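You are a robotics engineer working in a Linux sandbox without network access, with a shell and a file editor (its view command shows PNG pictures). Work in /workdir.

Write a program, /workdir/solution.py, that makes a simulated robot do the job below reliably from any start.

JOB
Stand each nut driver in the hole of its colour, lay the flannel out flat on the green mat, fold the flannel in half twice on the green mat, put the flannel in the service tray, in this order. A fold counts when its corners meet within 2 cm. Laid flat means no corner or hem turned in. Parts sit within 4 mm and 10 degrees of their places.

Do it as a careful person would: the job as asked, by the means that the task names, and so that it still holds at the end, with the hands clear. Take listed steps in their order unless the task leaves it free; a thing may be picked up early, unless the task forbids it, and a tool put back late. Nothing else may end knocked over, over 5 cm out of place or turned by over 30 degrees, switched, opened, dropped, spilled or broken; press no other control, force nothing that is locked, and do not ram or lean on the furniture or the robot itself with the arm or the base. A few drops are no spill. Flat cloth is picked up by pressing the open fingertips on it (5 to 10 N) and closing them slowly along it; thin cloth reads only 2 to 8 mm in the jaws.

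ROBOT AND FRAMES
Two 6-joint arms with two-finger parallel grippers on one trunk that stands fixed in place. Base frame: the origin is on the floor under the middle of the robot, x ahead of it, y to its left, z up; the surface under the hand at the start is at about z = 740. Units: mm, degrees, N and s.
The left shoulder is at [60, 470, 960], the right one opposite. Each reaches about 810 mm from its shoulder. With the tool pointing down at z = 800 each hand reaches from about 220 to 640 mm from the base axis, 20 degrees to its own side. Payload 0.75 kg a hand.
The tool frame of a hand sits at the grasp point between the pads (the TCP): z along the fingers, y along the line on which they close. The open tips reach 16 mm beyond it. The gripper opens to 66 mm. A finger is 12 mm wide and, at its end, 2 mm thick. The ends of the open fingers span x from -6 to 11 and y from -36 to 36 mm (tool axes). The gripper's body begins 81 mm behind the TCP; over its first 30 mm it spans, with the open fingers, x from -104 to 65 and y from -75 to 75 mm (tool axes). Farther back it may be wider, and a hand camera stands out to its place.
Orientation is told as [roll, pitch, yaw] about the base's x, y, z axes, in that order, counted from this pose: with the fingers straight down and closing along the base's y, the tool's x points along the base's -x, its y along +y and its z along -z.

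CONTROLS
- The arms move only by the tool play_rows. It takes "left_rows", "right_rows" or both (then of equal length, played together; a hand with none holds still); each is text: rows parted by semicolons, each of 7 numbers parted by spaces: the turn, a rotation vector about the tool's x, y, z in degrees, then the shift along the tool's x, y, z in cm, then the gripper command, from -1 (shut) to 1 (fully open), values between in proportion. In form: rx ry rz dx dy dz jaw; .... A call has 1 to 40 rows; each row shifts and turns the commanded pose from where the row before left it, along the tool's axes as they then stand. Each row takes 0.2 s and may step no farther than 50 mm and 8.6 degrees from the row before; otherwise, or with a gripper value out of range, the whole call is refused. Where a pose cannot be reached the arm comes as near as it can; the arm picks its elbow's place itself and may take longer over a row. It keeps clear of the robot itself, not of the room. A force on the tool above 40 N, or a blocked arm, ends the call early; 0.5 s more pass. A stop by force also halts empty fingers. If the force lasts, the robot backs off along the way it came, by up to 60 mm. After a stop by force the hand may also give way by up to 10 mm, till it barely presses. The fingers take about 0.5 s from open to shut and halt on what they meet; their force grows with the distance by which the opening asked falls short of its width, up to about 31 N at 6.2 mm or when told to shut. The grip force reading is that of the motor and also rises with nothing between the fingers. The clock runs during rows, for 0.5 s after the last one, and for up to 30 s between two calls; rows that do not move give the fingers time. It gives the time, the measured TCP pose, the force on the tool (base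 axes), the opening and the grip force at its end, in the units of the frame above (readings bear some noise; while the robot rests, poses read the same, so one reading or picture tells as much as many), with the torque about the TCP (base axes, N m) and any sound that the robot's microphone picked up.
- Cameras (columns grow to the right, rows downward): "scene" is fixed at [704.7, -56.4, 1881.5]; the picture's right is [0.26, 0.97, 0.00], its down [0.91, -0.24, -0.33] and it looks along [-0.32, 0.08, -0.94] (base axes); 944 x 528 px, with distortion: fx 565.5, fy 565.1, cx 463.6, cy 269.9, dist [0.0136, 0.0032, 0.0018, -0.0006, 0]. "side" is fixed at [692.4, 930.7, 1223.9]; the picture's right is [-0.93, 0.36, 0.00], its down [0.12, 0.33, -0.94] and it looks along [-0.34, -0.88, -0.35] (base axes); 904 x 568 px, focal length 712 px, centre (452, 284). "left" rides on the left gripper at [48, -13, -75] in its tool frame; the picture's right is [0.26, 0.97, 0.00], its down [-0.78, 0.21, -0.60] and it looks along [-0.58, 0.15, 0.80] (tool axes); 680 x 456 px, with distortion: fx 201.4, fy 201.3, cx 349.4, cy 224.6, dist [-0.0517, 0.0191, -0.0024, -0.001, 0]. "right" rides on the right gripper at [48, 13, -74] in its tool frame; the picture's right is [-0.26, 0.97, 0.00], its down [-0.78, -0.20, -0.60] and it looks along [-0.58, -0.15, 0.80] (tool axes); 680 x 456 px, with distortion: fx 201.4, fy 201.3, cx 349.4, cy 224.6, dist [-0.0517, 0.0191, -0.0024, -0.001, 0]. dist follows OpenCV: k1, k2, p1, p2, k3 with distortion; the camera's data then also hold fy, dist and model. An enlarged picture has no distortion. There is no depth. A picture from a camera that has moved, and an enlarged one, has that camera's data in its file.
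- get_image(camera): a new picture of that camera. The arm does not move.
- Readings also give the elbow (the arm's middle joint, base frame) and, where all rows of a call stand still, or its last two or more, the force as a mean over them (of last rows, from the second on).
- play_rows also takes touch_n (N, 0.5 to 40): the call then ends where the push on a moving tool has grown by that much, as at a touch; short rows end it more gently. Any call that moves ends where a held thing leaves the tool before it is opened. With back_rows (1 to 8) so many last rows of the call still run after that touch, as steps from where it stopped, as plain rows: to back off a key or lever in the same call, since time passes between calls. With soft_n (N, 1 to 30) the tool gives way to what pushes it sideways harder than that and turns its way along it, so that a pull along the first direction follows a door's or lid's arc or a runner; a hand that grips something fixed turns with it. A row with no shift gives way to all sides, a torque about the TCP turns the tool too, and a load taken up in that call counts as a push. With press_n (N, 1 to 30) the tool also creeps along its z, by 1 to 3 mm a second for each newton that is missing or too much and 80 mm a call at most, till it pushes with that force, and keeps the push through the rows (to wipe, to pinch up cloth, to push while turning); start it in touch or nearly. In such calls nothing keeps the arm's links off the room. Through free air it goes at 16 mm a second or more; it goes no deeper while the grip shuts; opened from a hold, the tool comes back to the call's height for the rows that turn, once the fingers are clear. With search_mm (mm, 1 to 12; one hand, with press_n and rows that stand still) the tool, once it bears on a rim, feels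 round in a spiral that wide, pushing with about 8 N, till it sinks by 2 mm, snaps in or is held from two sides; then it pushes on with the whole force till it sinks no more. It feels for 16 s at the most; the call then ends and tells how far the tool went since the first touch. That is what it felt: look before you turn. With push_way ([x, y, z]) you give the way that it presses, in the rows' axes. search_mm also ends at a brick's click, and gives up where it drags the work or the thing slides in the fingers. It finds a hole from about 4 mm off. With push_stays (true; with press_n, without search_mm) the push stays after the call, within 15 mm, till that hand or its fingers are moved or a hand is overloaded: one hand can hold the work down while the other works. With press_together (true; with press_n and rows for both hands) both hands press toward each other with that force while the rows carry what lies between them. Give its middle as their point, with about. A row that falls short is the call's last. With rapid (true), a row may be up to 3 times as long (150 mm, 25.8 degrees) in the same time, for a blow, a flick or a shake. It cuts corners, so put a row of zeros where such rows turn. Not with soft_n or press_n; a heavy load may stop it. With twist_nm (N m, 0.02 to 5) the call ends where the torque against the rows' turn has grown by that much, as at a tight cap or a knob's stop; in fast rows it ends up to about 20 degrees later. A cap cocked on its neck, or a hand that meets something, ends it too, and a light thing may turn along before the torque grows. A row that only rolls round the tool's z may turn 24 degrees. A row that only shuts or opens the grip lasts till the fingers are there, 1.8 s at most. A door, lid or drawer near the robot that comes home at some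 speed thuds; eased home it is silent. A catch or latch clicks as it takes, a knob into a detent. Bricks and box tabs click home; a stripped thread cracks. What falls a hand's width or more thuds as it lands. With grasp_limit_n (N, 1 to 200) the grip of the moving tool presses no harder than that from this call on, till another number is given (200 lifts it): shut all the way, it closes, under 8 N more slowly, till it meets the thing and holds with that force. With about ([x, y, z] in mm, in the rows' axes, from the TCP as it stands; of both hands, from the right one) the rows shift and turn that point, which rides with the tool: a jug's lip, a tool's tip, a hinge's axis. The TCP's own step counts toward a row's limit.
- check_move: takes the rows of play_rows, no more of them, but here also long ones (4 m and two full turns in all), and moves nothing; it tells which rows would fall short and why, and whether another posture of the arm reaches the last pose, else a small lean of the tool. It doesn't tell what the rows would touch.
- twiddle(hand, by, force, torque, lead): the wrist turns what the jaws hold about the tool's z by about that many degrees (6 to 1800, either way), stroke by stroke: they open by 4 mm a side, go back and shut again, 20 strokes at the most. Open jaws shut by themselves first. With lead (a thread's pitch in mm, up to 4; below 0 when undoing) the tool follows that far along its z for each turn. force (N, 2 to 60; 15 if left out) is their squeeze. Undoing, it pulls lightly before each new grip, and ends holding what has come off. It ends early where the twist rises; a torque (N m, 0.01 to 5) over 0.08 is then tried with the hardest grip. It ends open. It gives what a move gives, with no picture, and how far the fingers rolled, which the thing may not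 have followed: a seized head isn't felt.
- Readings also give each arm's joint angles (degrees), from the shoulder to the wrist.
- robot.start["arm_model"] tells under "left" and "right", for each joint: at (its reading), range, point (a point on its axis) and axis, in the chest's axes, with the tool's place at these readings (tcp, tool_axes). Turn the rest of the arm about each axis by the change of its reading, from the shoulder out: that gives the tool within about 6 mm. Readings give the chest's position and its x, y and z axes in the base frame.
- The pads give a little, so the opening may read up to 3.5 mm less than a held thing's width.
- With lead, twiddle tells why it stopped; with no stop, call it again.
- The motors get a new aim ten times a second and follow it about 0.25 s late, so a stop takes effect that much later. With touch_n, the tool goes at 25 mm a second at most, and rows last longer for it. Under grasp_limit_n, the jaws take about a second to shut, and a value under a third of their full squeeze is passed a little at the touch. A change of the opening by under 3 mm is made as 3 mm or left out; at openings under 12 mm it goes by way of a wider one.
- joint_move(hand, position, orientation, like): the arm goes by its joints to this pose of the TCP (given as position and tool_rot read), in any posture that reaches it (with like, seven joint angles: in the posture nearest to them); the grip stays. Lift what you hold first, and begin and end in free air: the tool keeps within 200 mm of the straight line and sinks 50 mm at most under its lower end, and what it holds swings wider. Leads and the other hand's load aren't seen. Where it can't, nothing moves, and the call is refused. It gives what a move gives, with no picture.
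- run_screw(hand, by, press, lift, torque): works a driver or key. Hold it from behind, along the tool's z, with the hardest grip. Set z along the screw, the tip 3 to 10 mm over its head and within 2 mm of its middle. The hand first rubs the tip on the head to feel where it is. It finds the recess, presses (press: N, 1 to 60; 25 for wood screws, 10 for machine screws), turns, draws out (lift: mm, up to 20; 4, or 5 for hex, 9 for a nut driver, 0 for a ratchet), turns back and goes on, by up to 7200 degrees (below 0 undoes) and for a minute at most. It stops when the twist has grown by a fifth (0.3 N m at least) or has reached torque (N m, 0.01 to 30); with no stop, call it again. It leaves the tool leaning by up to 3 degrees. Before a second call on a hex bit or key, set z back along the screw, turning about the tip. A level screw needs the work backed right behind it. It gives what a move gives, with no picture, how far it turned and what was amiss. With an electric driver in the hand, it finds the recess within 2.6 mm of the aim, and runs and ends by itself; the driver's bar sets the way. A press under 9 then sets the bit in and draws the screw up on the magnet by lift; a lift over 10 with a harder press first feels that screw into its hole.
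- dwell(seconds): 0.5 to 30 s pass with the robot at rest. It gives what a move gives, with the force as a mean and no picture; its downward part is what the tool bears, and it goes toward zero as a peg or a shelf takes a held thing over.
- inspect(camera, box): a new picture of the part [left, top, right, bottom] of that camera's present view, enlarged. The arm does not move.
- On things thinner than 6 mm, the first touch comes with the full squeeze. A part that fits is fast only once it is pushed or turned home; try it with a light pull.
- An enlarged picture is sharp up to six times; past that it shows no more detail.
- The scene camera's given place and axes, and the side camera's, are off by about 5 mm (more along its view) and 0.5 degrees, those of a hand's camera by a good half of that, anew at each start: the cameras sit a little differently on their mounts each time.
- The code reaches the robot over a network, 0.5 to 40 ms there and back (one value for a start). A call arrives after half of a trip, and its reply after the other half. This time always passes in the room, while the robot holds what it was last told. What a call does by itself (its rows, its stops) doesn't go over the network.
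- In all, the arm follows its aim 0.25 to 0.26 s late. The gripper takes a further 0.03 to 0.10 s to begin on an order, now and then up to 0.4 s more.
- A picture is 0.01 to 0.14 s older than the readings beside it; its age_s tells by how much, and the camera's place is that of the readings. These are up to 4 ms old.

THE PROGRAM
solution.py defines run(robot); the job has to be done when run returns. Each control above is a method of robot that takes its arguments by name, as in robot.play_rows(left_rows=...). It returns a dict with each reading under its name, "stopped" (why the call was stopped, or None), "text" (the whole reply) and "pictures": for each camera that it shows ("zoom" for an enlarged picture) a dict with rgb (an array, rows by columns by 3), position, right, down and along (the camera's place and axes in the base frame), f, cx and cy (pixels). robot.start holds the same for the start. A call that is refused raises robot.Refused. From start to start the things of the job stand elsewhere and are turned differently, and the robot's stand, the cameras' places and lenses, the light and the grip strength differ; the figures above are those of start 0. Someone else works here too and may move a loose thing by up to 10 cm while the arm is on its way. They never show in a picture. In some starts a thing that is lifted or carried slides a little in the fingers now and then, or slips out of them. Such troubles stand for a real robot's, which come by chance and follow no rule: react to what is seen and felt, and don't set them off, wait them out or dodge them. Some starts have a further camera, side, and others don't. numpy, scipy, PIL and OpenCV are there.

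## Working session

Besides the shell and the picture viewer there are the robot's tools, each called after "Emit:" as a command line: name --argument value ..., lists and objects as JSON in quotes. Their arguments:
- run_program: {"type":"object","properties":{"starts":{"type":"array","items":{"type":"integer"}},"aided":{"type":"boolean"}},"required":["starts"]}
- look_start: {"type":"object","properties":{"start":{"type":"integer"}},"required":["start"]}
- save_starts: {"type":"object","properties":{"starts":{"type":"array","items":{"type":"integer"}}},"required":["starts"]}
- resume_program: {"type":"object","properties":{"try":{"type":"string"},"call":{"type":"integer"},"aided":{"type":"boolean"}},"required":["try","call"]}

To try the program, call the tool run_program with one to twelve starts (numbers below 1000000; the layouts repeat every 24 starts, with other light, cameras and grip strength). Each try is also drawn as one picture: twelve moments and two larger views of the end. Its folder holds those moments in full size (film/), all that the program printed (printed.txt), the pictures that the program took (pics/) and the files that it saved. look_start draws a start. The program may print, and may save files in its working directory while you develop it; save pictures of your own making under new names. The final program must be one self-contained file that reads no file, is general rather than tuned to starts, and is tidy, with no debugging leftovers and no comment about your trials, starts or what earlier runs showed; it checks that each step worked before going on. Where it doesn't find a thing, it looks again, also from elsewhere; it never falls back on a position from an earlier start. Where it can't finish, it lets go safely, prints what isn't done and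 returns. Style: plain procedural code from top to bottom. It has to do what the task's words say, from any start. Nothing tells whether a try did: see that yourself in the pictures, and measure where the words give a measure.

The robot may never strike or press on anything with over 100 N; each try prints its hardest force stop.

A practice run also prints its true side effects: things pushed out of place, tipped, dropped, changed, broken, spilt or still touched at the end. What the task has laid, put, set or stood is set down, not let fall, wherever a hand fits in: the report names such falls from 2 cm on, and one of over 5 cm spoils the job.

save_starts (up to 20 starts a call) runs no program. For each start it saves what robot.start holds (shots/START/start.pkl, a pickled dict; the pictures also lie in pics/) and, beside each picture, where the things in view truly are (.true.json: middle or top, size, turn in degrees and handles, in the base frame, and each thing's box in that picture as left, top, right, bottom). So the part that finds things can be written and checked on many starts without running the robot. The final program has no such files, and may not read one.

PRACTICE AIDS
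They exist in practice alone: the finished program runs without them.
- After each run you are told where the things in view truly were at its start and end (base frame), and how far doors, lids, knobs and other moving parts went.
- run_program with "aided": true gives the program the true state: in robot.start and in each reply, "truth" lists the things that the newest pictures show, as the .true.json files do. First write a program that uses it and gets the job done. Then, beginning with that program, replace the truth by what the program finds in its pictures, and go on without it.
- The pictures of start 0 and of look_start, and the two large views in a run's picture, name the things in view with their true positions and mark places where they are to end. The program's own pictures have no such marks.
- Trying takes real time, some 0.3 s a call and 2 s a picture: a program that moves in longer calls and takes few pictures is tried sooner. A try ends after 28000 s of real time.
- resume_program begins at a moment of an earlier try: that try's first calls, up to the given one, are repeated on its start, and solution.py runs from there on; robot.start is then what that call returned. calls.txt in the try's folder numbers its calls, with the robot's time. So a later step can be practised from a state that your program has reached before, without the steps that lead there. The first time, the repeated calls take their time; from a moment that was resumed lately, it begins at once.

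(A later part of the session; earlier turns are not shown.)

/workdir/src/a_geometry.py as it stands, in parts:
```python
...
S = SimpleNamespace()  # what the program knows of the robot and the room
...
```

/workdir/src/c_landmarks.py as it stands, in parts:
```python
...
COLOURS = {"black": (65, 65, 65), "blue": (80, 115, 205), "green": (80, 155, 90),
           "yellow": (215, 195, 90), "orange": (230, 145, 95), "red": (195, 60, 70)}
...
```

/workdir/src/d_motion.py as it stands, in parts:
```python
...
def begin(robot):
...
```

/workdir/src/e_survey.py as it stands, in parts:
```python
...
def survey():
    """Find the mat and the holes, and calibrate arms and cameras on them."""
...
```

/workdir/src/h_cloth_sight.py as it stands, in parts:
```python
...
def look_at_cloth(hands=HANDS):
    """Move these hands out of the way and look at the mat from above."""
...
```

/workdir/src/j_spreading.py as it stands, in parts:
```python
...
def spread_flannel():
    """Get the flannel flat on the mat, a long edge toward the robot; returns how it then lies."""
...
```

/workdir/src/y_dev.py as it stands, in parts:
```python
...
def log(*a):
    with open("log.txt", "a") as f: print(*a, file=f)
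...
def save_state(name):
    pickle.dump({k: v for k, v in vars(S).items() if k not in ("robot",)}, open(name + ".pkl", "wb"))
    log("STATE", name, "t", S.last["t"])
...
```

```bash
cd /workdir && cat src/h_cloth_sight.py src/i_cloth_moves.py
```

```text
# ---------------------------------------------------------------- seeing the flannel

LONG_SIDE, SHORT_SIDE, HEM, CLOTH_CELL = 392.0, 335.0, 17.0, 1.5


def cloth_in(camera, centre, half, z):
    """The flannel in a top view: its mask, its outline and where its red stripes are, or None."""
    view, places, valid = top_view(camera, centre, half, z, CLOTH_CELL)
    warmth = (view[..., 0] - view[..., 2]) / (view.sum(-1) + 20)
    on_mat = within(S.mat, (-MAT_HALF, MAT_HALF), places, -4)
    in_tray = within(S.tray, TRAY_OUTSIDE, places, 12)
    yellow = (view[..., 1] - view[..., 2]) / (view.sum(-1) + 20)
    sure = valid & (warmth > 0.18) & (yellow > 0.15)
    if sure.sum() < 500:
        return None
    usual, usual_yellow = np.median(warmth[sure]), np.median(yellow[sure])
    stripes = (warmth > 0.9 * usual) & (tint(view)[..., 0] > np.median(tint(view)[sure, 0]) + 0.28)
    mask = np.where(on_mat, warmth > 0.45 * usual, (yellow > 0.68 * usual_yellow) & (warmth > 0.7 * usual)
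                    | stripes & ~in_tray) & valid
    mask = cv2.morphologyEx(mask.astype(np.uint8), cv2.MORPH_OPEN, np.ones((3, 3), np.uint8))
    mask = cv2.morphologyEx(mask, cv2.MORPH_CLOSE, cv2.getStructuringElement(cv2.MORPH_ELLIPSE, (7, 7)))
    contour = max(cv2.findContours(mask, cv2.RETR_EXTERNAL, cv2.CHAIN_APPROX_NONE)[0], key=cv2.contourArea, default=None)
    if contour is None or cv2.contourArea(contour) * CLOTH_CELL ** 2 < 6000:
        return None
    mask = cv2.drawContours(np.zeros_like(mask), [contour], 0, 1, -1)
    outline = ndimage.gaussian_filter1d(places[contour[:, 0, 1], contour[:, 0, 0]], 1.0, 0, mode="wrap")
    ground = (mask == 0) & ((view[..., 1] > 1.12 * view[..., 0]) | (warmth > 0.06) & ~on_mat)
    cloth = SimpleNamespace(view=view, ground=ground, origin=places[0, 0], mask=mask.astype(np.float32), outline=evenly(outline, 2.0),
                            depth=cv2.distanceTransform(mask, cv2.DIST_L2, 5) * CLOTH_CELL - CLOTH_CELL / 2,
                            stripes=(stripes & (mask > 0)).astype(np.float32),
                            share=mask.sum() * CLOTH_CELL ** 2 / (LONG_SIDE * SHORT_SIDE), middle=places[mask > 0].mean(0))
    cloth.corners = sharp_corners(cloth)
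    return cloth


def value_at(cloth, layer, places):
    places = np.asarray(places, float)
    cells = ((places[..., :2] - cloth.origin) / CLOTH_CELL)[..., ::-1]
    return sample(layer, cells.reshape(-1, 1, 2)).reshape(places.shape[:-1])


def evenly(outline, step):
    """A closed outline with its points evenly spaced, going anticlockwise."""
    closed = np.vstack([outline, outline[:1]])
    if np.sum(closed[:-1, 0] * closed[1:, 1] - closed[1:, 0] * closed[:-1, 1]) < 0:
        closed = closed[::-1]
    run = np.r_[0, np.cumsum(length(np.diff(closed, axis=0)))]
    return np.stack([np.interp(np.arange(0, run[-1], step), run, closed[:, i]) for i in (0, 1)], -1)


def sharp_corners(cloth):
    """The points of the outline that jut out, each matched with the looks of a true corner."""
    outline = cloth.outline
    ahead, behind = (unit(np.roll(outline, shift, 0) - outline) for shift in (-12, 12))
    angles = np.degrees(np.arctan2(ahead[:, 0] * behind[:, 1] - ahead[:, 1] * behind[:, 0], np.sum(ahead * behind, 1))) % 360
    peaks = np.flatnonzero((angles == ndimage.minimum_filter1d(angles, 17, mode="wrap")) & (angles < 145))
    return [match_corner(cloth, outline[i], heading(ahead[i]) + angles[i] / 2, angles[i]) for i in peaks]


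def match_corner(cloth, place, inward, angle):
    """Fit two square edges, with a stripe beside the short one; `long` is the long one's heading."""
    steps = np.arange(4.0, 35.0, 5.0)
    row = lambda offset: np.stack([np.full(len(steps), offset), steps], -1)
    inside, outside = (np.vstack([row(offset), row(offset)[:, ::-1]]) for offset in (3.0, -3.0))
    places = place + np.stack(np.mgrid[-6:7:1.5, -6:7:1.5], -1).reshape(-1, 1, 2)
    best = SimpleNamespace(place=place, inward=inward, angle=angle, long=inward, likeness=0.0)
    for turn in np.arange(-20, 21, 4):
        for side in (-1, 1):
            axes = np.array([direction(inward + turn + 45 * side), direction(inward + turn - 45 * side)])
            seen = lambda layer, points: value_at(cloth, layer, places + points @ axes).mean(1)
            stripe = np.max([seen(cloth.stripes, row(offset)) for offset in HEM + np.array([-3, 0, 3])], 0)
            likeness = (seen(cloth.mask, inside) * (1 - seen(cloth.mask, outside))) ** 2 * (0.3 + 0.7 * stripe)
            if likeness.max() > max(best.likeness, 0.2):
                fitted = places[likeness > likeness.max() - 0.02, 0].mean(0)
                best = SimpleNamespace(place=fitted, inward=inward + turn, angle=angle, long=inward + turn + 45 * side,
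                                       likeness=likeness.max())
    return best


def sides_of(corners):
    return length(np.roll(corners, -1, 0) - corners)


def four_corners(cloth):
    """The outermost points of an oblong outline, anticlockwise from the one nearest the mat's near left."""
    sides = np.roll(cloth.outline, -10, 0) - cloth.outline
    turn = np.angle(np.sum(np.exp(4j * (np.arctan2(sides[:, 1], sides[:, 0]) - np.radians(S.mat[2])))), True) / 4
    corners = np.array([cloth.outline[np.argmax(cloth.outline @ direction(S.mat[2] + turn + way))]
                        for way in (135, 225, 315, 45)])
    for i, corner in enumerate(corners):
        seen = min(cloth.corners, key=lambda each: length(each.place - corner), default=None)
        if seen and seen.likeness > 0.6 and length(seen.place - corner) < 6:
            corners[i] = seen.place
    return corners


def flat_corners(cloth):
    """The four corners of the flannel if it lies flat with no corner or hem turned in, else None."""
    corners = four_corners(cloth)
    sides = sides_of(corners)
    whole = np.tile([LONG_SIDE, SHORT_SIDE] if sides[0] > sides[1] else [SHORT_SIDE, LONG_SIDE], 2)
    dent = max(cv2.pointPolygonTest(corners.astype(np.float32), tuple(point), True) for point in cloth.outline)
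    likeness = [max((each.likeness for each in cloth.corners if length(each.place - corner) < 6), default=0) for corner in corners]
    log("flat?", sides - whole, "dent %.1f" % dent, np.array(likeness) * 10, "share %.3f" % cloth.share)  # DEV
    return corners if min(likeness) > 0.6 and np.all(sides > whole - 11) and dent < 8 and cloth.share > 0.965 else None


def cloth_on_table():
    return cloth_in(take_close_up("scene", mat_corners(70)), S.mat[:2], MAT_HALF + 130, TABLE_Z + 3)


def look_at_cloth(hands=HANDS):
    """Move these hands out of the way and look at the mat from above."""
    park(hands, mat_corners(10))
    cloth = cloth_on_table()
    describe(cloth)  # DEV
    if cloth is None:
        raise Trouble("the flannel is not to be seen")
    return cloth


def lies_as_before(cloth):
    """Whether no part of the flannel has come on to ground that was bare."""
    now = cloth_on_table()
    bare = ndimage.binary_erosion(cloth.ground, iterations=5)
    if now is not None and np.sum(now.mask[bare]) * CLOTH_CELL ** 2 >= 900: log("MOVED", np.sum(now.mask[bare]) * CLOTH_CELL ** 2)  # DEV
    return now is not None and np.sum(now.mask[bare]) * CLOTH_CELL ** 2 < 900


# ---------------------------------------------------------------- handling the flannel

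PINCH_OPENING, SWEEP_OPENING, HANDS_APART = 38.0, 44.0, 235.0


class Mishap(Trouble):
    """The flannel was missed or lost, and has to be looked at afresh."""


def reaching(hand, place, twist):
    """The posture at a place with the fingers leaning outward no more than is needed, or None."""
    for lean in range(0, 100, 2):
        axes = tool_axes(bearing(hand, place), lean) @ about_z(-twist)
        for q in postures(hand, place, axes, TIP, 1):
            if q[2] > 36 and abs(q[3]) < 90:
                return q
    return None


def reach_at(hand, height):
    """How far from its shoulder a hand can carry the flannel at a height above the mat."""
    for radius in range(min(810, int(700 + height)), 500, -5):
        if reaching(hand, at_height(SHOULDER[hand][:2] + [radius, 0], TABLE_Z + height), 0) is not None:
            break
    return radius - 5.0


def yaw_of(hand):
    """Where the hand would face if its lean away from the shoulder were taken out."""
    place, axes = aimed_at(hand)
    side = at_height(across(direction(bearing(hand, place))), 0)
    return bearing(hand, place) + np.degrees(np.arctan2(side @ -axes[:, 0], side @ axes[:, 1]))


def holds_cloth(hand):
    return 0.7 < width(hand) < 25 and S.opening[hand] == 0


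def carry(paths):
    stopped = follow(paths)
    if stopped or not all(holds_cloth(hand) for hand in paths):
        raise Mishap(stopped or "the flannel has slipped out")


def glide(stations, yaws=None, step=26.0):
    """Carry the flannel through stations, each with a place for every hand, leaning as the reach needs."""
    routes = {hand: np.array([aimed_at(hand)[0]] + [station[hand] for station in stations]) for hand in stations[0]}
    run = np.r_[0, np.cumsum(np.max([length(np.diff(places, axis=0)) for places in routes.values()], 0) + 1e-6)]
    first = {hand: yaw_of(hand) for hand in routes}
    spin = {hand: wrap(yaws[hand] - first[hand]) if yaws else 0.0 for hand in routes}
    count = int(max(run[-1] / step, *(abs(angle) / 7 for angle in spin.values()))) + 1
    paths = {}
    for hand, places in routes.items():
        q, paths[hand] = S.goal[hand], []
        for share in np.arange(1, count + 1) / count:
            place = np.array([np.interp(share * run[-1], run, places[:, i]) for i in range(3)])
            twist = np.clip(first[hand] + share * spin[hand] - bearing(hand, place), -150, 150)
            ideal, axes = reaching(hand, place, twist), tool_pose(hand, q)[1]
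            turn = np.zeros(3) if ideal is None else turn_of(axes.T @ tool_pose(hand, ideal)[1])
            q = solve_near(hand, place, axes @ turned(turn * min(1.0, 14.0 / (length(turn) + 1e-9))), q)
            paths[hand].append(q)
    carry(paths)


def above_mat(place, height):
    return at_height(place, TABLE_Z + height)


def abreast(left, span, height, way=None):
    """A station with the left hand over a place and the right hand a span from it, by default along the mat."""
    way = S.mat[2] - 90 if way is None else way
    return {"left": above_mat(left, height), "right": above_mat(left[:2] + span * direction(way), height)}


def span_of(where=now_at):
    return length(where("left")[0] - where("right")[0])


def hang_up(left, height, yaws):
    """Raise the flannel that both hands hold and part them till it holds them back; returns their span."""
    start, gap = aimed_at("left")[0], aimed_at("right")[0] - aimed_at("left")[0]
    span, way = max(length(gap) - 20, HANDS_APART), heading(gap)
    glide([abreast(start[:2] + share ** 2 * (left - start[:2]), span, 60 + np.sqrt(share) * (height - 60),
                   way + share * wrap(S.mat[2] - 90 - way)) for share in (0.1, 0.3, 0.5, 0.75, 1)], yaws)
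    slack = np.clip(span - span_of(), -4, 4)
    while span_of(aimed_at) - span_of() < slack + 8 and span_of() < 450:
        glide([abreast(left, span_of(aimed_at) + 13, height)])
    log("SPAN", span_of())  # DEV
    return span_of() - 6


def tipped(axes, toward, angle):
    """These axes, turned so that the fingertips point more toward a heading."""
    return turned(angle * at_height(direction(toward - 90), 0)) @ axes


def low_pose(hand, spots, yaw, toward=0.0, tilt=0.0, ground=TABLE_Z):
    """The least lean with which the fingertips can touch the ground at these spots, or None."""
    outward = 1 if abs(wrap(yaw - bearing(hand, spots[0]))) <= 90 else -1
    for lean in range(0, 50, 4):
        axes = tipped(tool_axes(yaw, outward * lean), toward, tilt)
        options = [[q for q in postures(hand, at_height(spot, ground - 6), axes, TIP, 1)
                    if q[2] > 34 and abs(q[3]) < 100 and headroom(hand, q, ground=TABLE_Z - 20) > 0] for spot in spots]
        if all(options):
            return SimpleNamespace(hand=hand, spot=spots[0], yaw=yaw, lean=lean, axes=axes, posture=options[0][0])
    return None


def facing(hand, place, line_heading):
    """Of the two ways along a line, the one that leads away from the shoulder."""
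    return bearing(hand, place) + wrap(line_heading - bearing(hand, place), 180)


def plan_pinch(hand, cloth, target, shun=()):
    """Where and how both fingers can press on the cloth nearest to a target; None if out of reach."""
    grid = target + np.stack(np.mgrid[-60:61:2, -60:61:2], -1).reshape(-1, 2)
    grid = grid[within(S.mat, (-MAT_HALF, MAT_HALF), grid, -3)]
    feet = np.array([[x, y] for x in (-5, 5) for y in (-PINCH_OPENING / 2 - 1.5, PINCH_OPENING / 2 + 1.5)])
    plans = []
    for turn in np.arange(-90, 90, 7.5) if len(grid) else []:
        yaw = bearing(hand, target) + turn
        cramped = value_at(cloth, cloth.depth, grid[:, None] + from_frame(np.array([0, 0, yaw]), feet)).min(1) < 4
        plan = not cramped.all() and low_pose(hand, [grid[np.argmin(length(grid - target) + 1000 * cramped)]], yaw)
        if plan:
            plan.cost = length(plan.spot - target) + 0.25 * plan.lean + 0.04 * abs(turn)
            plan.cost += sum(max(0.0, 20 - 0.5 * abs(wrap(yaw - failed, 180))) for failed in shun)
            plans.append(plan)
    return min(plans, key=lambda plan: plan.cost, default=None)


def plan_sweep(hand, edge, inward, tilt):
    """How one finger, on the mat before an edge, can sweep all layers up against the other; None if out of reach."""
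    spots = [edge + inset * direction(inward) for inset in (SWEEP_OPENING / 2 - 6, SWEEP_OPENING - 6)]
    plan = low_pose(hand, spots, facing(hand, edge, inward + 90), inward, tilt)
    if plan:
        plan.end, plan.tilt = spots[1], tilt
    return plan


def hover(plan, cloth, opening, top):
    """Bring the open fingers over their spot; returns whether the flannel still lies as it was seen."""
    travel(plan.hand, line(plan.hand, plan.posture, above_mat(plan.spot, top + 20))[-1], opening, TABLE_Z + top + 80)
    settle([plan.hand], 2.5)
    return lies_as_before(cloth)


def close_on_cloth(plan, path, openings):
    """Shut the fingers while they press on the mat, and lift them a little; returns whether they hold the flannel."""
    hand = plan.hand
    follow({hand: [S.goal[hand]] * 2 + path + path[-1:]}, np.r_[openings[0], openings, 0],
           press_n=7.0, push_way=list(plan.axes.T @ -UP))
    log("grip", hand, plan.spot, "yaw %.0f lean %.0f" % (plan.yaw, plan.lean), "at", now_at(hand)[0], "w", width(hand), "g", S.last[hand + "_grasp_force"])  # DEV
    move(hand, aimed_at(hand)[0] + 25 * UP, step=8)
    anchor(hand)
    log("HELD", "sweep" if hasattr(plan, "end") else "pinch", holds_cloth(hand), width(hand))  # DEV
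    return holds_cloth(hand)


def pinch(plan, cloth, top=15.0):
    """Pinch up a ridge of the top layer."""
    if not hover(plan, cloth, PINCH_OPENING, top):
        return False
    move(plan.hand, above_mat(plan.spot, 2), plan.axes, step=7)
    return close_on_cloth(plan, [S.goal[plan.hand]] * 5, np.linspace(PINCH_OPENING, 0, 6))


def sweep(plan, cloth):
    """Take an edge, with all its layers, between the fingers."""
    if not hover(plan, cloth, SWEEP_OPENING, 15.0):
        return False
    move(plan.hand, above_mat(plan.spot, SWEEP_OPENING / 2 * np.sin(np.radians(plan.tilt)) + 1), plan.axes, step=7)
    path = line(plan.hand, S.goal[plan.hand], above_mat(plan.end, 1), count=8)
    return close_on_cloth(plan, path, np.linspace(SWEEP_OPENING, 0, 9))


def draw_off(shifts, step):
    follow({hand: line(hand, S.goal[hand], aimed_at(hand)[0] + shift, step=step) for hand, shift in shifts.items()})


def let_go(hands):
    """Open the fingers where they are and draw them up out of the cloth."""
    set_opening(hands, 30.0)
    draw_off({hand: 60 * UP for hand in hands}, 15)


def lay_edge(ends, way, ground=TABLE_Z):
    """Put the held edge down at these places, tipping it over toward a heading, and slip the fingers off it."""
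    poses = {}
    for hand, end in ends.items():
        yaw = yaw_of(hand) + wrap(way + 90 - yaw_of(hand), 180)
        options = (low_pose(hand, [end, end + 30 * direction(way)], yaw, way + 180, tilt, ground) for tilt in range(30, -41, -10))
        pose = next(filter(None, options), None)
        poses[hand] = (at_height(end, ground + 9), pose.axes if pose else None)
    count = max(len(line(hand, S.goal[hand], *poses[hand], step=11)) for hand in ends)
    carry({hand: line(hand, S.goal[hand], *poses[hand], count=count) for hand in ends})
    set_opening(list(ends), 15.0)
    draw_off({hand: at_height(30 * direction(way), 3) for hand in ends}, 8)
    draw_off({hand: 60 * UP for hand in ends}, 15)


def put_down():
    """After a mishap, lower whatever still hangs in the fingers on to the mat and let it go."""
    for _ in range(2):
        hands = [hand for hand in HANDS if holds_cloth(hand)]
        try:
            for hand in hands:
                anchor(hand)
            if len(hands) == 1:
                hand = hands[0]
                spots = from_frame(S.mat, np.linspace([-30, 0], [-150, 190 if hand == "left" else -190], 20))
                spot = spots[np.argmax(distance_from(hand, spots) < 720)]
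                glide([{hand: at_height(spot, max(aimed_at(hand)[0][2], TABLE_Z + 190))}, {hand: above_mat(spot, 50)}])
            elif hands:
                glide([abreast(from_frame(S.mat, [-120, 205]), span_of(), height) for height in (190, 50)])
            break
        except Mishap:
            continue
    let_go([hand for hand in HANDS if S.opening[hand] == 0] or HANDS)
```

```bash
cd /workdir && cat src/j_spreading.py src/y_dev.py dev/build.py
```

```text
# ---------------------------------------------------------------- spreading the flannel

LEFT_LINE = 212.0  # where the left hand passes along the mat


def along_long_edge(corner, place):
    """Whether a place seems to be the other end of the long edge that starts at this corner."""
    return corner.likeness > 0.5 and length(place - corner.place) < LONG_SIDE + 10 and \
        abs(wrap(corner.long - heading(place - corner.place))) < 25


def corner_plans(hand, cloth, partner=None, shun=()):
    """The corners that a hand can pinch, the best first, given where the other hand holds."""
    plans = []
    for corner in cloth.corners:
        plan = plan_pinch(hand, cloth, corner.place, shun)
        if plan is None:
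            continue
        plan.corner, plan.long_edge = corner, partner is not None and along_long_edge(corner, partner)
        plan.worth = corner.likeness + 0.5 * plan.long_edge - plan.cost / 150
        plan.worth += length(corner.place - (cloth.middle if partner is None else partner)) / 800
        if partner is None or length(plan.spot - partner) > HANDS_APART and \
                (plan.spot[1] - partner[1]) * (1 if hand == "left" else -1) > -60:
            plans.append(plan)
    return sorted(plans, key=lambda plan: -plan.worth)


def take_corner(hand, cloth=None, near=None):
    """Pinch the best corner in reach, or the one near a place; returns the plan that worked."""
    other, failed = other_hand(hand), []
    for _ in range(4):
        cloth = cloth or look_at_cloth([hand])
        plans = corner_plans(hand, cloth, aimed_at(other)[0][:2] if holds_cloth(other) else None, failed)
        if not plans:
            break
        plan = plans[0] if near is None else min(plans, key=lambda plan: length(plan.corner.place - near))
        log("take", hand, plan.corner.place, "likeness %.2f" % plan.corner.likeness, "long", plan.long_edge)  # DEV
        if pinch(plan, cloth, 75.0 if cloth.share < 0.35 else 35.0):
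            S.corner_side[hand] = plan.corner.inward - plan.yaw
            return plan
        cloth, failed = None, failed + [plan.yaw]
    raise Mishap("the %s hand found no corner to take" % hand)


def trail_out(cloth):
    """Hang the flannel from the right hand and drag it, so that its lowest corner trails to the left hand."""
    plan = take_corner("right", cloth)
    spots = from_frame(S.mat, np.linspace([-130, 180], [-130, 0], 19))
    tip = spots[np.argmax(distance_from("right", spots) < reach_at("right", 500))]
    end = from_frame(S.mat, [115, -195])
    stations = [(plan.spot, 160), (tip, 500), (tip + 0.15 * (end - tip), 440), (end, 50)]
    glide([{"right": above_mat(*station)} for station in stations[:2]], {"right": heading(tip - end) - S.corner_side["right"]})
    glide([{"right": above_mat(*station)} for station in stations[2:]])


def off_mat(places):
    return np.clip(np.abs(to_frame(S.mat, places)) - MAT_HALF + 15, 0, None).sum(-1)


def draw_in(span, hang, ear):
    """Lay the hanging flannel down toward the robot and free the right hand, in whose reach a corner then trails.

    That corner hangs so far below the hands, at this share of the way from the left hand to the right.
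    """
    starts = from_frame(S.mat, np.stack(np.mgrid[-170:171:10, -100:LEFT_LINE + 1:12], -1).reshape(-1, 2))
    high, low, run, options = reach_at("left", hang + 20), reach_at("left", 70), hang - 60, []
    for way in S.mat[2] + np.arange(120, 226, 15):
        gap, ends = span * direction(way + 90), starts + run * direction(way)
        excess = np.array([distance_from("left", starts) - high, distance_from("left", ends) - low,
                           distance_from("right", starts + gap) - high, distance_from("right", starts + ear * gap) - 660,
                           225 - ends[:, 0], to_frame(S.mat, ends)[:, 1] - LEFT_LINE - 10])
        cost = 3 * excess.clip(0).sum(0) + 2 * off_mat(starts + gap) + off_mat(ends + gap) + 0.3 * off_mat(ends)
        cost += 0.2 * abs(way - S.mat[2] - 180) + 0.02 * distance_from("left", starts)
        options.append((cost.min(), way, starts[cost.argmin()]))
    _, way, start = min(options, key=lambda option: option[0])
    station = lambda s, height: abreast(start + s * direction(way), span, height, way + 90)
    runs = np.linspace(run, 60, 20)
    shared = runs[np.argmax([off_mat(station(s, 0)["right"]) < 25 or s == 60 for s in runs])]
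    log("draw in", start, way, "run", run, shared)  # DEV
    glide([station(0, hang + 60), station(0, hang + 15), station(50, hang - 25), station(shared, hang + 10 - shared)], step=20)
    let_go(["right"])
    if shared < run:
        glide([{"left": station(run, hang + 10 - run)["left"]}])


def lay_away(span):
    """Lay the flannel that hangs by a long edge down away from the robot, so that its free edge lies nearest."""
    hang = SHORT_SIDE - 22
    station = lambda x, height: abreast(from_frame(S.mat, [x, LEFT_LINE - 10]), span, height)
    stations = [station(x, hang - 145 - x) for x in range(-110, 51, 20)]
    reach = reach_at("left", 150)
    glide([station(-165, hang + 35), station(-155, hang + 5)] +
          [each for each in stations if distance_from("left", each["left"]) < reach], step=18)
    let_go(HANDS)


def open_up(cloth):
    """Take the flannel by two corners and change grips till it can be laid down by a long edge."""
    lefts = [plan for plan in corner_plans("left", cloth) if plan.corner.likeness > 0.7 and
             any(other.corner.likeness > 0.7 for other in corner_plans("right", cloth, plan.spot))]
    if lefts and cloth.share > 0.4:
        take_corner("left", cloth, lefts[0].corner.place)
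        plan = take_corner("right")
    else:
        trail_out(cloth)
        plan = take_corner("left")
    for change in range(4):
        yaws = {hand: S.mat[2] + way - S.corner_side[hand] for hand, way in zip(HANDS, (-90, 90))}
        span = hang_up(from_frame(S.mat, [-140, LEFT_LINE - 10]), 400, yaws)
        snap()  # DEV
        if change == 3 or span < 400 and (plan.long_edge or span > SHORT_SIDE):
            return lay_away(span)
        if span < 400:
            draw_in(span, LONG_SIDE - 25, 0.0)
        else:
            draw_in(span, 250.0, 0.58)
        plan = take_corner("right")


def plan_hem_grip(hand, corner):
    """How to take a corner by its long edge."""
    return plan_sweep(hand, corner.place + 17 * direction(corner.long), 2 * corner.inward - corner.long, 4.5)


def long_edge_in_reach(cloth):
    """The corners, left and right, of a straight long edge that both hands can take, or None."""
    true = [corner for corner in cloth.corners if corner.likeness > 0.6]
    pairs = [(a, b) for a in true for b in true if a.place[1] > b.place[1] + 200 and cloth.share > 0.58
             and length(a.place - b.place) > LONG_SIDE - 35 and along_long_edge(a, b.place) and along_long_edge(b, a.place)
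             and plan_hem_grip("left", a) and plan_hem_grip("right", b)]
    return min(pairs, key=lambda pair: pair[0].place[0] + pair[1].place[0], default=None)


def take_hem(hand, cloth, corner):
    """Take a corner by its long edge; returns the hand's yaw against that edge."""
    for _ in range(4):
        cloth = cloth or look_at_cloth([hand])
        corner = min(cloth.corners, key=lambda seen: length(seen.place - corner.place))
        plan = corner.likeness > 0.4 and plan_hem_grip(hand, corner)
        if not plan:
            break
        if sweep(plan, cloth):
            return plan.yaw - corner.long
        cloth = None
    raise Mishap("the %s hand could not take the hem" % hand)


def lay_out(cloth, corners):
    """Hang the flannel up by a long edge and lay it flat toward the robot."""
    yaws = {"left": take_hem("left", cloth, corners[0]) + S.mat[2] - 90}
    yaws["right"] = take_hem("right", None, corners[1]) + S.mat[2] + 90
    hang, line_y = SHORT_SIDE - 12, LEFT_LINE - 6
    span = hang_up(from_frame(S.mat, [-60, line_y]), hang + 40, yaws)
    snap()  # DEV
    reach = reach_at("left", hang + 10)
    near = next(x for x in range(-170, -300, -5) if x == -295 or
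                distance_from("left", from_frame(S.mat, [x + hang + 20, line_y])) < reach)
    station = lambda x, height: abreast(from_frame(S.mat, [near + x, line_y]), span, height)
    glide([station(hang + 20, hang + 30)])
    glide([station(hang + 15, hang + 5), station(hang - 35, hang - 25), station(55, 60)], step=18)
    snap()  # DEV
    lay_edge(station(0, 0), S.mat[2] + 180)


def slide(cloth, shift):
    """Press two fingertips on the flat flannel near its leading edge and slide it along the mat."""
    spots = cloth.middle + np.arange(260, 0, -5)[:, None] * unit(shift)
    for spot in spots[value_at(cloth, cloth.depth, spots) > 30]:
        plan = low_pose("right", [spot, spot + shift], bearing("right", spot + shift))
        if plan:
            if hover(plan, cloth, FULLY_OPEN, 15.0):
                move("right", above_mat(spot, 2), step=7)
                path = line("right", S.goal["right"], above_mat(spot + shift, 2), step=6)
                follow({"right": [S.goal["right"]] * 2 + path}, press_n=4.0, push_way=list(plan.axes.T @ -UP))
                draw_off({"right": 50 * UP}, 12)
            return


def spread_flannel():
    """Get the flannel flat on the mat, a long edge toward the robot; returns how it then lies."""
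    for _ in range(16):
        cloth = look_at_cloth()
        try:
            corners = flat_corners(cloth)
            if corners is not None and abs(wrap(heading(corners[0] - corners[1]) - S.mat[2] - 90)) < 12:
                local = to_frame(S.mat, corners)
                if np.all(np.abs(local) < MAT_HALF + 2):
                    return cloth
                slide(cloth, from_frame(S.mat, [-15, 22]) - corners.mean(0))
            elif pair := long_edge_in_reach(cloth):
                lay_out(cloth, pair)
            else:
                open_up(cloth)
        except Mishap as mishap:
            log("MISHAP", mishap)  # DEV
            put_down()
    raise Trouble("the flannel could not be laid flat")


#DEVFILE
np.set_printoptions(precision=1, suppress=True, linewidth=250)
T0 = time.time(); S.debug = None; S.size = 0
def log(*a):
    with open("log.txt", "a") as f: print(*a, file=f)
def report(hands, n, options, stopped):
    r = S.last
    log("[%4.0f %6.1f] n%d" % (time.time() - T0, r["t"], n), {k: v for k, v in options.items() if k != "push_way"} or "",
        *["| %s %s e%s q%s F%s w%.1f g%.0f" % (h[0], now_at(h)[0], now_at(h)[0] - aimed_at(h)[0], S.reading[h].round().astype(int), np.round(r[h + "_ft_force"]).astype(int), width(h), r[h + "_grasp_force"]) for h in hands], stopped or "")
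    if stopped or "search_mm" in options: log("      TEXT", " ".join(l for l in r["text"].split("\n") if not l.startswith(("left_", "right_", "chest", "t:")))[:500])
def save_state(name):
    pickle.dump({k: v for k, v in vars(S).items() if k not in ("robot",)}, open(name + ".pkl", "wb"))
    log("STATE", name, "t", S.last["t"])
def load_state(robot, path):
    S.corner_side = {}; vars(S).update(pickle.load(open(path, "rb"))); S.robot = robot
def keep(name, obj): pickle.dump(obj, open(name + ".pkl", "wb"))
def show(name, rgb): cv2.imwrite(name + ".jpg", np.clip(rgb, 0, 255).astype(np.uint8)[..., ::-1])


def record(name, camera):
    S.count = getattr(S, "count", 0) + 1
    c = dict(camera); c["rgb"] = cv2.imencode(".jpg", camera["rgb"][..., ::-1], [cv2.IMWRITE_JPEG_QUALITY, 96])[1]
    keep("c%03d_%s" % (S.count, name), dict(camera=c, truth=getattr(S, "truth", None), tray=S.tray, mat=getattr(S, "mat", None), holes=S.holes,
         tool={h: now_at(h, TCP) for h in HANDS}, held=getattr(S, "held", None), t=S.last["t"]))
    log("   pic c%03d_%s" % (S.count, name))




def describe(cloth):
    t = [o for o in (S.truth or []) if o["name"] == "flannel" and "own_corners" in o]
    if t: log("TRUTH", np.array(t[0]["own_corners"]).astype(int).tolist(), {k: v for k, v in t[0].items() if k in ("lies_open", "top_z", "foot_top_z", "folds")})
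    if cloth is None: return log("no cloth")
    log("cloth share %.2f" % cloth.share, [(*c.place.round().astype(int).tolist(), int(c.angle), round(float(c.likeness), 2)) for c in cloth.corners])
    im = cloth.view.copy(); cell = lambda p: tuple(int(round(v)) for v in ((np.asarray(p)[:2] - cloth.origin) / CLOTH_CELL)[::-1])
    for p in cloth.outline[::2]: cv2.circle(im, cell(p), 0, (255, 0, 255), -1)
    for c in cloth.corners:
        cv2.circle(im, cell(c.place), 4, (255, 255, 255), 1)
        if c.likeness > 0.3: cv2.line(im, cell(c.place), cell(c.place + 40 * c.likeness * direction(c.long)), (0, 255, 255), 2)
    for k, p in enumerate(t[0]["own_corners"] if t else []): cv2.putText(im, str(k), tuple(np.add(cell(p), (-4, 4)).tolist()), 0, 0.45, (0, 0, 255), 2)
    show("v%03d" % S.count, im)
def snap(name="side"):
    try: show("s%03d_%.0f_%s" % (S.count, S.last["t"], name), S.robot.get_image(camera=name)["pictures"][name]["rgb"])
    except Exception as e: log("snap", e)
def true_corners():
    return np.array([o for o in S.truth if o["name"] == "flannel" and "own_corners" in o][0]["own_corners"], float)
import glob,sys,re
# build.py [main.py] -> dev build ; build.py final -> final build
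final=len(sys.argv)>1 and sys.argv[1]=='final'
main='/workdir/src/z_run.py' if final or len(sys.argv)<2 else sys.argv[1]
out=''
for f in sorted(glob.glob('/workdir/src/[a-y]_*.py'))+[main]:
    t=open(f).read()
    if final:
        if t.startswith('#DEVFILE'): continue
        t=''.join(l for l in t.splitlines(True) if not l.rstrip().endswith('# DEV'))
    out+=t
out=out.rstrip()+'\n'
compile(out,'solution.py','exec'); open('/workdir/solution.py','w').write(out); print(len(out.splitlines()),'lines')
```

```bash
cd /workdir && cat src/e_survey.py src/g_standing.py dev/m2.py dev/vv.py dev/lib.py dev/c7.py dev/c9.py
```

```text
# ---------------------------------------------------------------- getting to know the workplace

# Where a hand looks from: distance, turn of the arm, height, turn of the tool, lean.
MAT_VIEWS = ((330, -14, 900, 45, 0), (500, -8, 960, -50, 20), (420, 4, 890, -65, 0),
             (560, 6, 900, 55, 15), (300, 14, 980, -20, 0), (450, 14, 930, 75, 0))
RAIL_VIEWS = ((-110, -70, 930, 25, 5), (-70, 0, 900, -10, 15), (-110, 70, 930, -35, 5))


def add_view(views, name):
    picture = S.robot.get_image(camera=name)["pictures"][name]
    views.append(SimpleNamespace(name=name, picture=picture, reading=S.reading.get(name), rings={}))


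def look_from(views, hand, place, yaw, lean):
    """Take a calibration picture from this place or, if it is too far, from nearer by."""
    home = SHOULDER[hand][:2]
    for share in (1.0, 0.92, 0.84, 0.76):
        xy = np.clip(home + share * (place[:2] - home), [250, -620], [900, 480])
        options = postures(hand, at_height(xy, place[2]), tool_axes(yaw, lean), margin=3)
        if options:
            travel(hand, max(options, key=lambda q: q[4]), floor=880)
            settle([hand], 8.0)
            add_view(views, hand)
            return


def survey():
    """Find the mat and the holes, and calibrate arms and cameras on them."""
    everywhere = square_round(np.array([480.0, 0.0]), 300, TABLE_Z)
    views = []
    for hand in HANDS:
        anchor(hand)
    park(HANDS, everywhere)
    for _ in range(3):
        camera = take_picture("scene")
        S.mat = find_mat(camera)
        rings = np.array([middle for middle, _ in find_rings(camera, [550, 0], (400, 750))])
        if S.mat is not None and in_one_row(rings).sum() >= 3:
            break
        park(HANDS, everywhere + [-100, 0, 0])
    else:
        raise Trouble("the mat or the tray is not to be seen")
    S.tray = tray_frame(rings[in_one_row(rings)])
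    park(HANDS, mat_corners())
    add_view(views, "scene")
    for attempt in range(3):
        for hand in HANDS:
            middle = np.clip(bearing(hand, S.mat), -52, 52)
            for reach, turn, z, yaw, lean in MAT_VIEWS:
                place = SHOULDER[hand][:2] + (reach - 25 * attempt) * direction(middle + turn)
                look_from(views, hand, at_height(place, z + 25 * attempt), middle + turn + yaw, lean)
            for x, y, z, yaw, lean in RAIL_VIEWS if distance_from(hand, S.tray) < 850 else ():
                place = from_frame(S.tray, [x - 25 * attempt, y])
                look_from(views, hand, at_height(place, z), S.tray[2] + yaw, lean)
            park([hand], everywhere)
        sight_mat(views)
        fit_model(views)
        sight_mat(views)
        sight_holes(views)
        miss = fit_model(views)
        log("survey", "miss %.2f" % miss, S.mat, S.holes, S.model, S.mount, S.lag)  # DEV
        if S.holes and miss < 0.6:
            S.tray = tray_frame(np.array(list(S.holes.values())))
            return
    raise Trouble("the holes were not found, or the cameras could not be calibrated")


def look_for_drivers():
    """Look from above for all drivers that don't stand yet."""
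    park(HANDS, tray_corners(60))
    camera = take_close_up("scene", tray_corners(30))
    S.lying = {colour: find_driver(camera, colour, from_frame(S.tray, [-130, 0]), 190)
               for colour in COLOURS if colour not in S.standing}
    log("lying", {c: d and np.r_[d.middle, d.heading] for c, d in S.lying.items()})  # DEV


def search_driver(colour):
    """Look for a lying driver in the tray and round it, from above and then with the hands."""
    look_for_drivers()
    driver = S.lying[colour]
    for x, y in ((0, 0), (0, -1), (1, 0), (0, 1), (1, -1), (1, 1)):
        centre = from_frame(S.tray, [-130 + 220 * x, 220 * y])
        driver = driver or find_driver(take_close_up("scene", square_round(centre, 220, TABLE_Z)), colour, centre, 150)
    for x, y in ((-170, 0), (-170, -90), (-170, 90), (-80, 0), (-80, -90), (-80, 90), (-130, -230), (80, 0)):
        centre = from_frame(S.tray, [x, y])
        hand = min(HANDS, key=lambda hand: distance_from(hand, centre))
        options = postures(hand, at_height(centre, 900), tool_axes(bearing(hand, centre), -5), margin=2)
        if options and not driver:
            park([other_hand(hand)], mat_corners())
            travel(hand, max(options, key=lambda q: q[4]), FULLY_OPEN)
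            driver = find_driver(take_picture(hand), colour, centre, 110)
    return driver


def pick_up_driver(colour):
    """Grip a driver by its handle and lift it; returns the grip, or None."""
    driver = S.lying.get(colour)
    for _ in range(4):
        driver = driver or search_driver(colour)
        grip = driver and plan_grip(driver, colour)
        if not grip:
            return None
        hand, axes = grip.hand, tool_axes(driver.heading + grip.roll, grip.lean)
        park([other_hand(hand)], mat_corners())
        above = grip_place(driver) + 65 * UP + at_height(20 * unit(axes[:2, 0]), 0)
        travel(hand, line(hand, grip.posture, above, point=grip.point)[-1], FULLY_OPEN, 835)
        camera = take_picture(hand)
        expected, driver = driver, find_driver(camera, colour, driver.middle, 40)
        log("look", colour, expected, driver and np.r_[driver.middle - expected.middle, driver.heading])  # DEV
        if driver and length(driver.middle - expected.middle) < 12 and abs(wrap(driver.heading - expected.heading)) < 10:
            break
    else:
        return None
    S.lying[colour] = None
    place, axes = grip_place(driver), tool_axes(driver.heading + grip.roll, grip.lean)
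    move(hand, place + 28 * UP, axes, grip.point, 12, 38.0)
    settle([hand], 2.0, grip.point)
    move(hand, place, axes, grip.point, 5, touch_n=14)
    if now_at(hand, grip.point)[0][2] < place[2] + 7:
        set_opening([hand], 0.0, 1)
        set_opening([hand], 0.0, 2)
    place, axes = now_at(hand, TCP)
    grip.way = axes.T @ at_height(direction(driver.heading), 0)
    grip.tip = axes.T @ (driver.middle - place) + (DRIVER_LENGTH - HANDLE_LENGTH / 2) * grip.way
    grip.way[1] = grip.tip[1] = 0.0
    S.held = dict(vars(grip), colour=colour)  # DEV
    if not holds_driver(hand):
        set_opening([hand], 38.0)
    move(hand, aimed_at(hand)[0] + 50 * UP, step=15)
    anchor(hand)
    return grip if holds_driver(hand) else None


def holds_driver(hand):
    return 16 < width(hand) < 27


def carry_driver(grip, end):
    """Swing a held driver to a posture; returns whether it is there and still held."""
    load = [grip.tip, grip.tip - DRIVER_LENGTH * grip.way]
    for _ in range(3):
        stopped = follow({grip.hand: swing(grip.hand, S.goal[grip.hand], end, load, 12, 30)})
        if not stopped or not holds_driver(grip.hand):
            break
        move(grip.hand, aimed_at(grip.hand)[0] + 30 * UP, step=15)
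        anchor(grip.hand)
    return not stopped and holds_driver(grip.hand)


def lay_driver(colour, grip):
    """Set a held driver down in the tray, to be gripped afresh."""
    hand, low = grip.hand, laying_posture(grip, free_slot(colour))
    low = grip.posture if low is None else low
    place, axes = tool_pose(hand, low, grip.point)
    if carry_driver(grip, line(hand, low, place + 55 * UP, point=grip.point)[-1]):
        move(hand, place + 25 * UP, axes, grip.point, 10)
        move(hand, place + 2 * UP, axes, grip.point, 5, touch_n=14)
    set_opening([hand], 38.0)
    move(hand, aimed_at(hand)[0] + 50 * UP, step=15)


def lower_onto(hand, place, axes, tip):
    """Come down to a place with every joint from the same side each time, so that misses repeat."""
    high = line(hand, S.goal[hand], place + 11 * UP, axes, tip, 12)
    end = solve_near(hand, place, axes, high[-1], tip)
    back = high[-1] - end
    back = np.where(back < -0.05, -1, 1) * np.maximum(np.abs(back), 0.35)
    return follow({hand: high + [end + share * back for share in (1, 1, 0.7, 0.4, 0.15, 0)]})


def enter_hole(grip, hole, axes):
    """Bring the socket over a hole by sight and try it; returns whether it went in."""
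    hand, aim, tries = grip.hand, hole.copy(), 0
    for look in range(10):
        lower_onto(hand, at_height(aim, RAIL_Z + 4), axes, grip.tip)
        camera = take_close_up(hand, square_round(hole, 26, RAIL_Z))
        seen = holds_driver(hand) and find_socket(camera, hole)
        if not seen:
            return False
        ray = unit(at_height(seen[1], RAIL_Z) - camera["position"])
        miss = seen[0] - meet_level(camera["position"], ray, now_at(hand, grip.tip)[0][2])[:2]
        log("socket", "hole", seen[0] - hole, "miss", miss, "tip", now_at(hand, grip.tip)[0] - at_height(hole, RAIL_Z), S.size)  # DEV
        if length(miss) > 0.8 + 0.1 * look:
            aim = aim + 0.85 * miss
            if length(aim - hole) > 13:
                return False
            continue
        move(hand, at_height(aim, RAIL_Z - 13), axes, grip.tip, 4)
        height = now_at(hand, grip.tip)[0][2] - RAIL_Z
        log("tried", height, now_at(hand, grip.tip)[0] - aimed_at(hand, grip.tip)[0])  # DEV
        if height < -9.5:
            return True
        take_close_up(hand, square_round(hole, 26, RAIL_Z))  # DEV
        grip.tip, tries = grip.tip + 0.6 * (height + 1) * grip.way, tries + 1
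        if tries == 3:
            break
    return False


def stand_driver(colour, grip):
    """Stand a held driver in its hole and let go; returns whether it was let go in the hole."""
    hand, hole = grip.hand, S.holes[colour]
    plan = plan_standing(hand, hole, grip.tip, grip.way, S.goal[hand])
    if plan is None:
        return False
    axes, before = tool_pose(hand, plan[1])[1], at_height(hole - 50 * direction(S.tray[2]), RAIL_Z + 35)
    if not carry_driver(grip, line(hand, plan[1], before, axes, grip.tip)[-1]):
        return False
    move(hand, at_height(hole, RAIL_Z + 22), axes, grip.tip, 12)
    if enter_hole(grip, hole, axes):
        move(hand, at_height(aimed_at(hand, grip.tip)[0], RAIL_Z - HOLE_DEPTH + 3), axes, grip.tip, 6)
        tip = now_at(hand, grip.tip)[0]
        log("deep", tip - at_height(hole, RAIL_Z), tip - aimed_at(hand, grip.tip)[0])  # DEV
        take_close_up(hand, square_round(hole, 30, RAIL_Z))  # DEV
        if tip[2] < RAIL_Z - HOLE_DEPTH + 14 and length(tip - aimed_at(hand, grip.tip)[0]) < 11:
            set_opening([hand], 40.0)
            move(hand, aimed_at(hand)[0] - 55 * axes[:, 2], step=15)
            S.standing.add(colour)
            return True
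    move(hand, at_height(aimed_at(hand, grip.tip)[0], RAIL_Z + 30), axes, grip.tip, 8)
    anchor(hand)
    move(hand, before, axes, grip.tip, 12)
    return False


def stand_drivers():
    look_for_drivers()
    for _ in range(5):
        for colour in COLOURS:
            grip = colour not in S.standing and pick_up_driver(colour)
            if grip and not (grip.stands and stand_driver(colour, grip)):
                log("FAILED", colour, width(grip.hand))  # DEV
                if holds_driver(grip.hand):
                    lay_driver(colour, grip)
                look_for_drivers()
        if len(S.standing) == len(COLOURS):
            return


def run(robot):
    begin(robot); survey(); save_state("surveyed")
    stand_drivers()
    park(HANDS, tray_corners(60))
    take_close_up("scene", tray_corners(30))
    log("RESULT", [(o['name'][:3],o['centre'][1:],o['tilt']) for o in S.truth if 'driver' in o['name']])
    save_state("stood")
# usage: vv.py rundir [cols] [w] [glob...]  -> dev/v.jpg
import sys,os
exec(open('/workdir/dev/lib.py').read())
d=glob.glob('/workdir/runs/'+sys.argv[1]+'*')[0]; os.chdir(d)
cols=int(sys.argv[2]) if len(sys.argv)>2 else 4; w=int(sys.argv[3]) if len(sys.argv)>3 else 420
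pats=sys.argv[4:] or ['v*.jpg','s*_*.jpg']
fs=sum([sorted(glob.glob(p)) for p in pats],[])
def crop(f):
    i=cv2.imread(f)[...,::-1]
    if f.endswith('side.jpg'): return i[:470,150:700]
    if f[0]=='v': return i[50:-50,50:-30]
    return i
montage([crop(f) for f in fs],cols,w,labels=fs)
import glob, json, sys
for f in sorted(glob.glob('/workdir/src/[a-y]_*.py')): exec(compile(open(f).read(), f, 'exec'))
np.set_printoptions(precision=1, suppress=True, linewidth=200)
def read_pose0(r,h): return np.array(r[h+'_position'],float), Rotation.from_euler('xyz',r[h+'_tool_rot'],degrees=True).as_matrix()@FINGERS_DOWN
def blank(st):
    S.offset={h:np.zeros(6) for h in HANDS}; S.mount={n:np.zeros(6) for n in HANDS+('scene',)}
    S.scene_place=st['pictures']['scene']['position']; S.tray=None; S.work_centre=np.array([450.,0]); S.holes={}
    S.lens_place={}
    for h in HANDS:
        p,R=read_pose0(st,h); S.lens_place[h]=R.T@(st['pictures'][h]['position']-p)
def truth_of(s):
    tj=json.load(open(f'/workdir/shots/{s}/pics/000_scene.true.json'))['things']
    T=np.array([o for o in tj if o['name']=='service tray' and 'centre' in o][0]['centre']); return T,np.array([T[0]+27,T[1]-410,740.])
def blank(st):
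    class R: start=st
    begin(R)

def load_pic(f):
    d=pickle.load(open(f,'rb')); d['camera']['rgb']=np.ascontiguousarray(cv2.imdecode(d['camera']['rgb'],1)[...,::-1])
    S.tray=d['tray']; S.mat=d['mat']; S.holes=d['holes']; return SimpleNamespace(**d)
def montage(ims,cols,w,out='/workdir/dev/v.jpg',labels=None):
    ims=[cv2.resize(np.clip(i,0,255).astype(np.uint8)[...,::-1].copy(),(w,int(i.shape[0]*w/i.shape[1])),interpolation=cv2.INTER_AREA) for i in ims]
    for i,l in zip(ims,labels or []): cv2.putText(i,str(l),(4,14),0,.45,(255,255,255),1)
    h=max(i.shape[0] for i in ims); ims=[np.vstack([i,np.zeros((h-i.shape[0],w,3),np.uint8)]) for i in ims]
    while len(ims)%cols: ims.append(np.zeros((h,w,3),np.uint8))
    cv2.imwrite(out,np.vstack([np.hstack(ims[i:i+cols]) for i in range(0,len(ims),cols)]),[cv2.IMWRITE_JPEG_QUALITY,88])
def gaps(*pairs):
    c = true_corners(); log("GAPS", [(c[a] - c[b]).astype(int).tolist() for a, b in pairs])
def run(robot):
    load_state(robot, "/workdir/runs/018_start0/flat.pkl"); note(robot.start)
    plans = {}
    for hand, (a, b), inward in (("left", (0, 1), -90), ("right", (3, 2), 90)):
        for attempt in range(4):
            cloth = look_at_cloth([hand]); c = true_corners()[:, :2]
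            mid = c[b] + unit(c[a] - c[b]) * 196
            plans[hand] = plan_ridge(hand, mid + 10 * direction(inward), 90)
            if pinch(plans[hand]): break
    mid = (plans["left"].spot + plans["right"].spot) / 2; span = length(plans["left"].spot - plans["right"].spot)
    yaws = {h: plans[h].yaw for h in HANDS}
    glide(through(abreast(mid, 90, span, 120), abreast(mid + [60, 0], 90, span, 230)), yaws, step=18); snap(); save_state("hung")
    glide(through(*[abreast(mid + [x, 0], 90, span, h) for x, h in ((70, 205), (20, 175), (-110, 40), (-150, 8))]), yaws, step=14); snap()
    let_go(HANDS); cloth = look_at_cloth(); gaps((0, 1), (3, 2)); save_state("fold1")
    for attempt in range(4):
        plan = plan_ridge("right", cloth.middle, 0)
        if pinch(plan): break
        cloth = look_at_cloth()
    mid = plan.spot
    glide({"right": [at_height(mid, TABLE_Z + 210)]}, {"right": plan.yaw}, step=18); snap()
    glide({"right": [at_height(mid + [0, y], TABLE_Z + h) for y, h in ((-10, 185), (40, 150), (150, 40), (190, 10))]}, {"right": plan.yaw}, step=14); snap()
    let_go(["right"]); cloth = look_at_cloth(); gaps((0, 1), (3, 2), (0, 3), (1, 2)); save_state("fold2")
def hs(hand, name):
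    im = S.robot.inspect(camera=hand, box=[170, 70, 530, 312])["pictures"]["zoom"]["rgb"]; show("h%03d_%s" % (S.count, name), im)
def gaps(*pairs):
    c = true_corners(); log("GAPS", [(c[a] - c[b]).astype(int).tolist() for a, b in pairs])
def end_of(cloth, way):
    return cloth.outline[np.argmax(unit(cloth.outline - cloth.middle) @ direction(way))]
def run(robot):
    load_state(robot, "/workdir/runs/020_start0/fold1.pkl"); note(robot.start)
    cloth = look_at_cloth(); a, b = end_of(cloth, -90), end_of(cloth, 90); L = length(b - a); u = unit(b - a); log(a, b)
    plan = plan_sweep("right", a, 90, 10); log(sweep(plan)); hs("right", "a")
    P = lambda s, h: at_height(a + s * u, TABLE_Z + h)
    up = tool_axes(plan.yaw)
    move("right", P(L / 2 - 10, L / 2 - 45), up, step=14); snap()
    move("right", P(L - 70, 55), tipped(up, -90, 15), step=14); snap()
    move("right", P(L - 25, 10), tipped(up, -90, 30), step=10); snap(); hs("right", "b")
    look_at_cloth([]); save_state("over")
    set_opening(["right"], 16.0); hs("right", "c")
    move("right", P(L + 15, 14), step=8); move("right", P(L + 20, 70), step=15)
    cloth = look_at_cloth(); gaps((0, 1), (3, 2), (0, 3), (1, 2)); save_state("fold2")
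    plan = plan_sweep("left", end_of(cloth, 90), -90, 10); log(sweep(plan)); hs("left", "a")
    up = tool_axes(plan.yaw); T = lambda y, h: at_height(from_frame(S.tray, [-142, y]), TRAY_FLOOR_Z + h)
    move("left", at_height(cloth.middle, TABLE_Z + 150), up, step=14)
    move("left", at_height(cloth.middle, TABLE_Z + 215), up, step=14); snap()
    move("left", T(-110, 215), up, step=20); move("left", T(-90, 160), up, step=14); move("left", T(-40, 120), up, step=14); snap()
    move("left", T(70, 10), tipped(up, -90, 25), step=14); snap()
    set_opening(["left"], 16.0); move("left", T(110, 14), step=8); move("left", T(110, 90), step=15)
    park(HANDS, tray_corners()); c = take_close_up("scene", tray_corners(20)); show("h999", c["rgb"]); gaps((0, 1), (3, 2), (0, 3), (1, 2))
```

```bash
cd /workdir && cat > dev/m3.py <<'EOF'


def run(robot):
    begin(robot); survey(); S.standing = set(COLOURS); save_state("surveyed")
    S.limit = S.last["t"] + 420
    try:
        spread_flannel(); save_state("flat"); print("flat at", S.last["t"])
    except Exception as e:
        import traceback; log(traceback.format_exc()); print("EXC", repr(e)[:100])
EOF
python3 - <<'EOF'
import re
p='/workdir/src/j_spreading.py'; t=open(p).read()
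t=t.replace("""    for _ in range(16):
        cloth = look_at_cloth()
""","""    for _ in range(16):
        cloth = look_at_cloth()
        save_state("round%d" % _)  # DEV
        if S.last["t"] > getattr(S, "limit", 1e9): break  # DEV
""")
open(p,'w').write(t)
EOF
python3 dev/build.py dev/m3.py
```

```text
1877 lines
```

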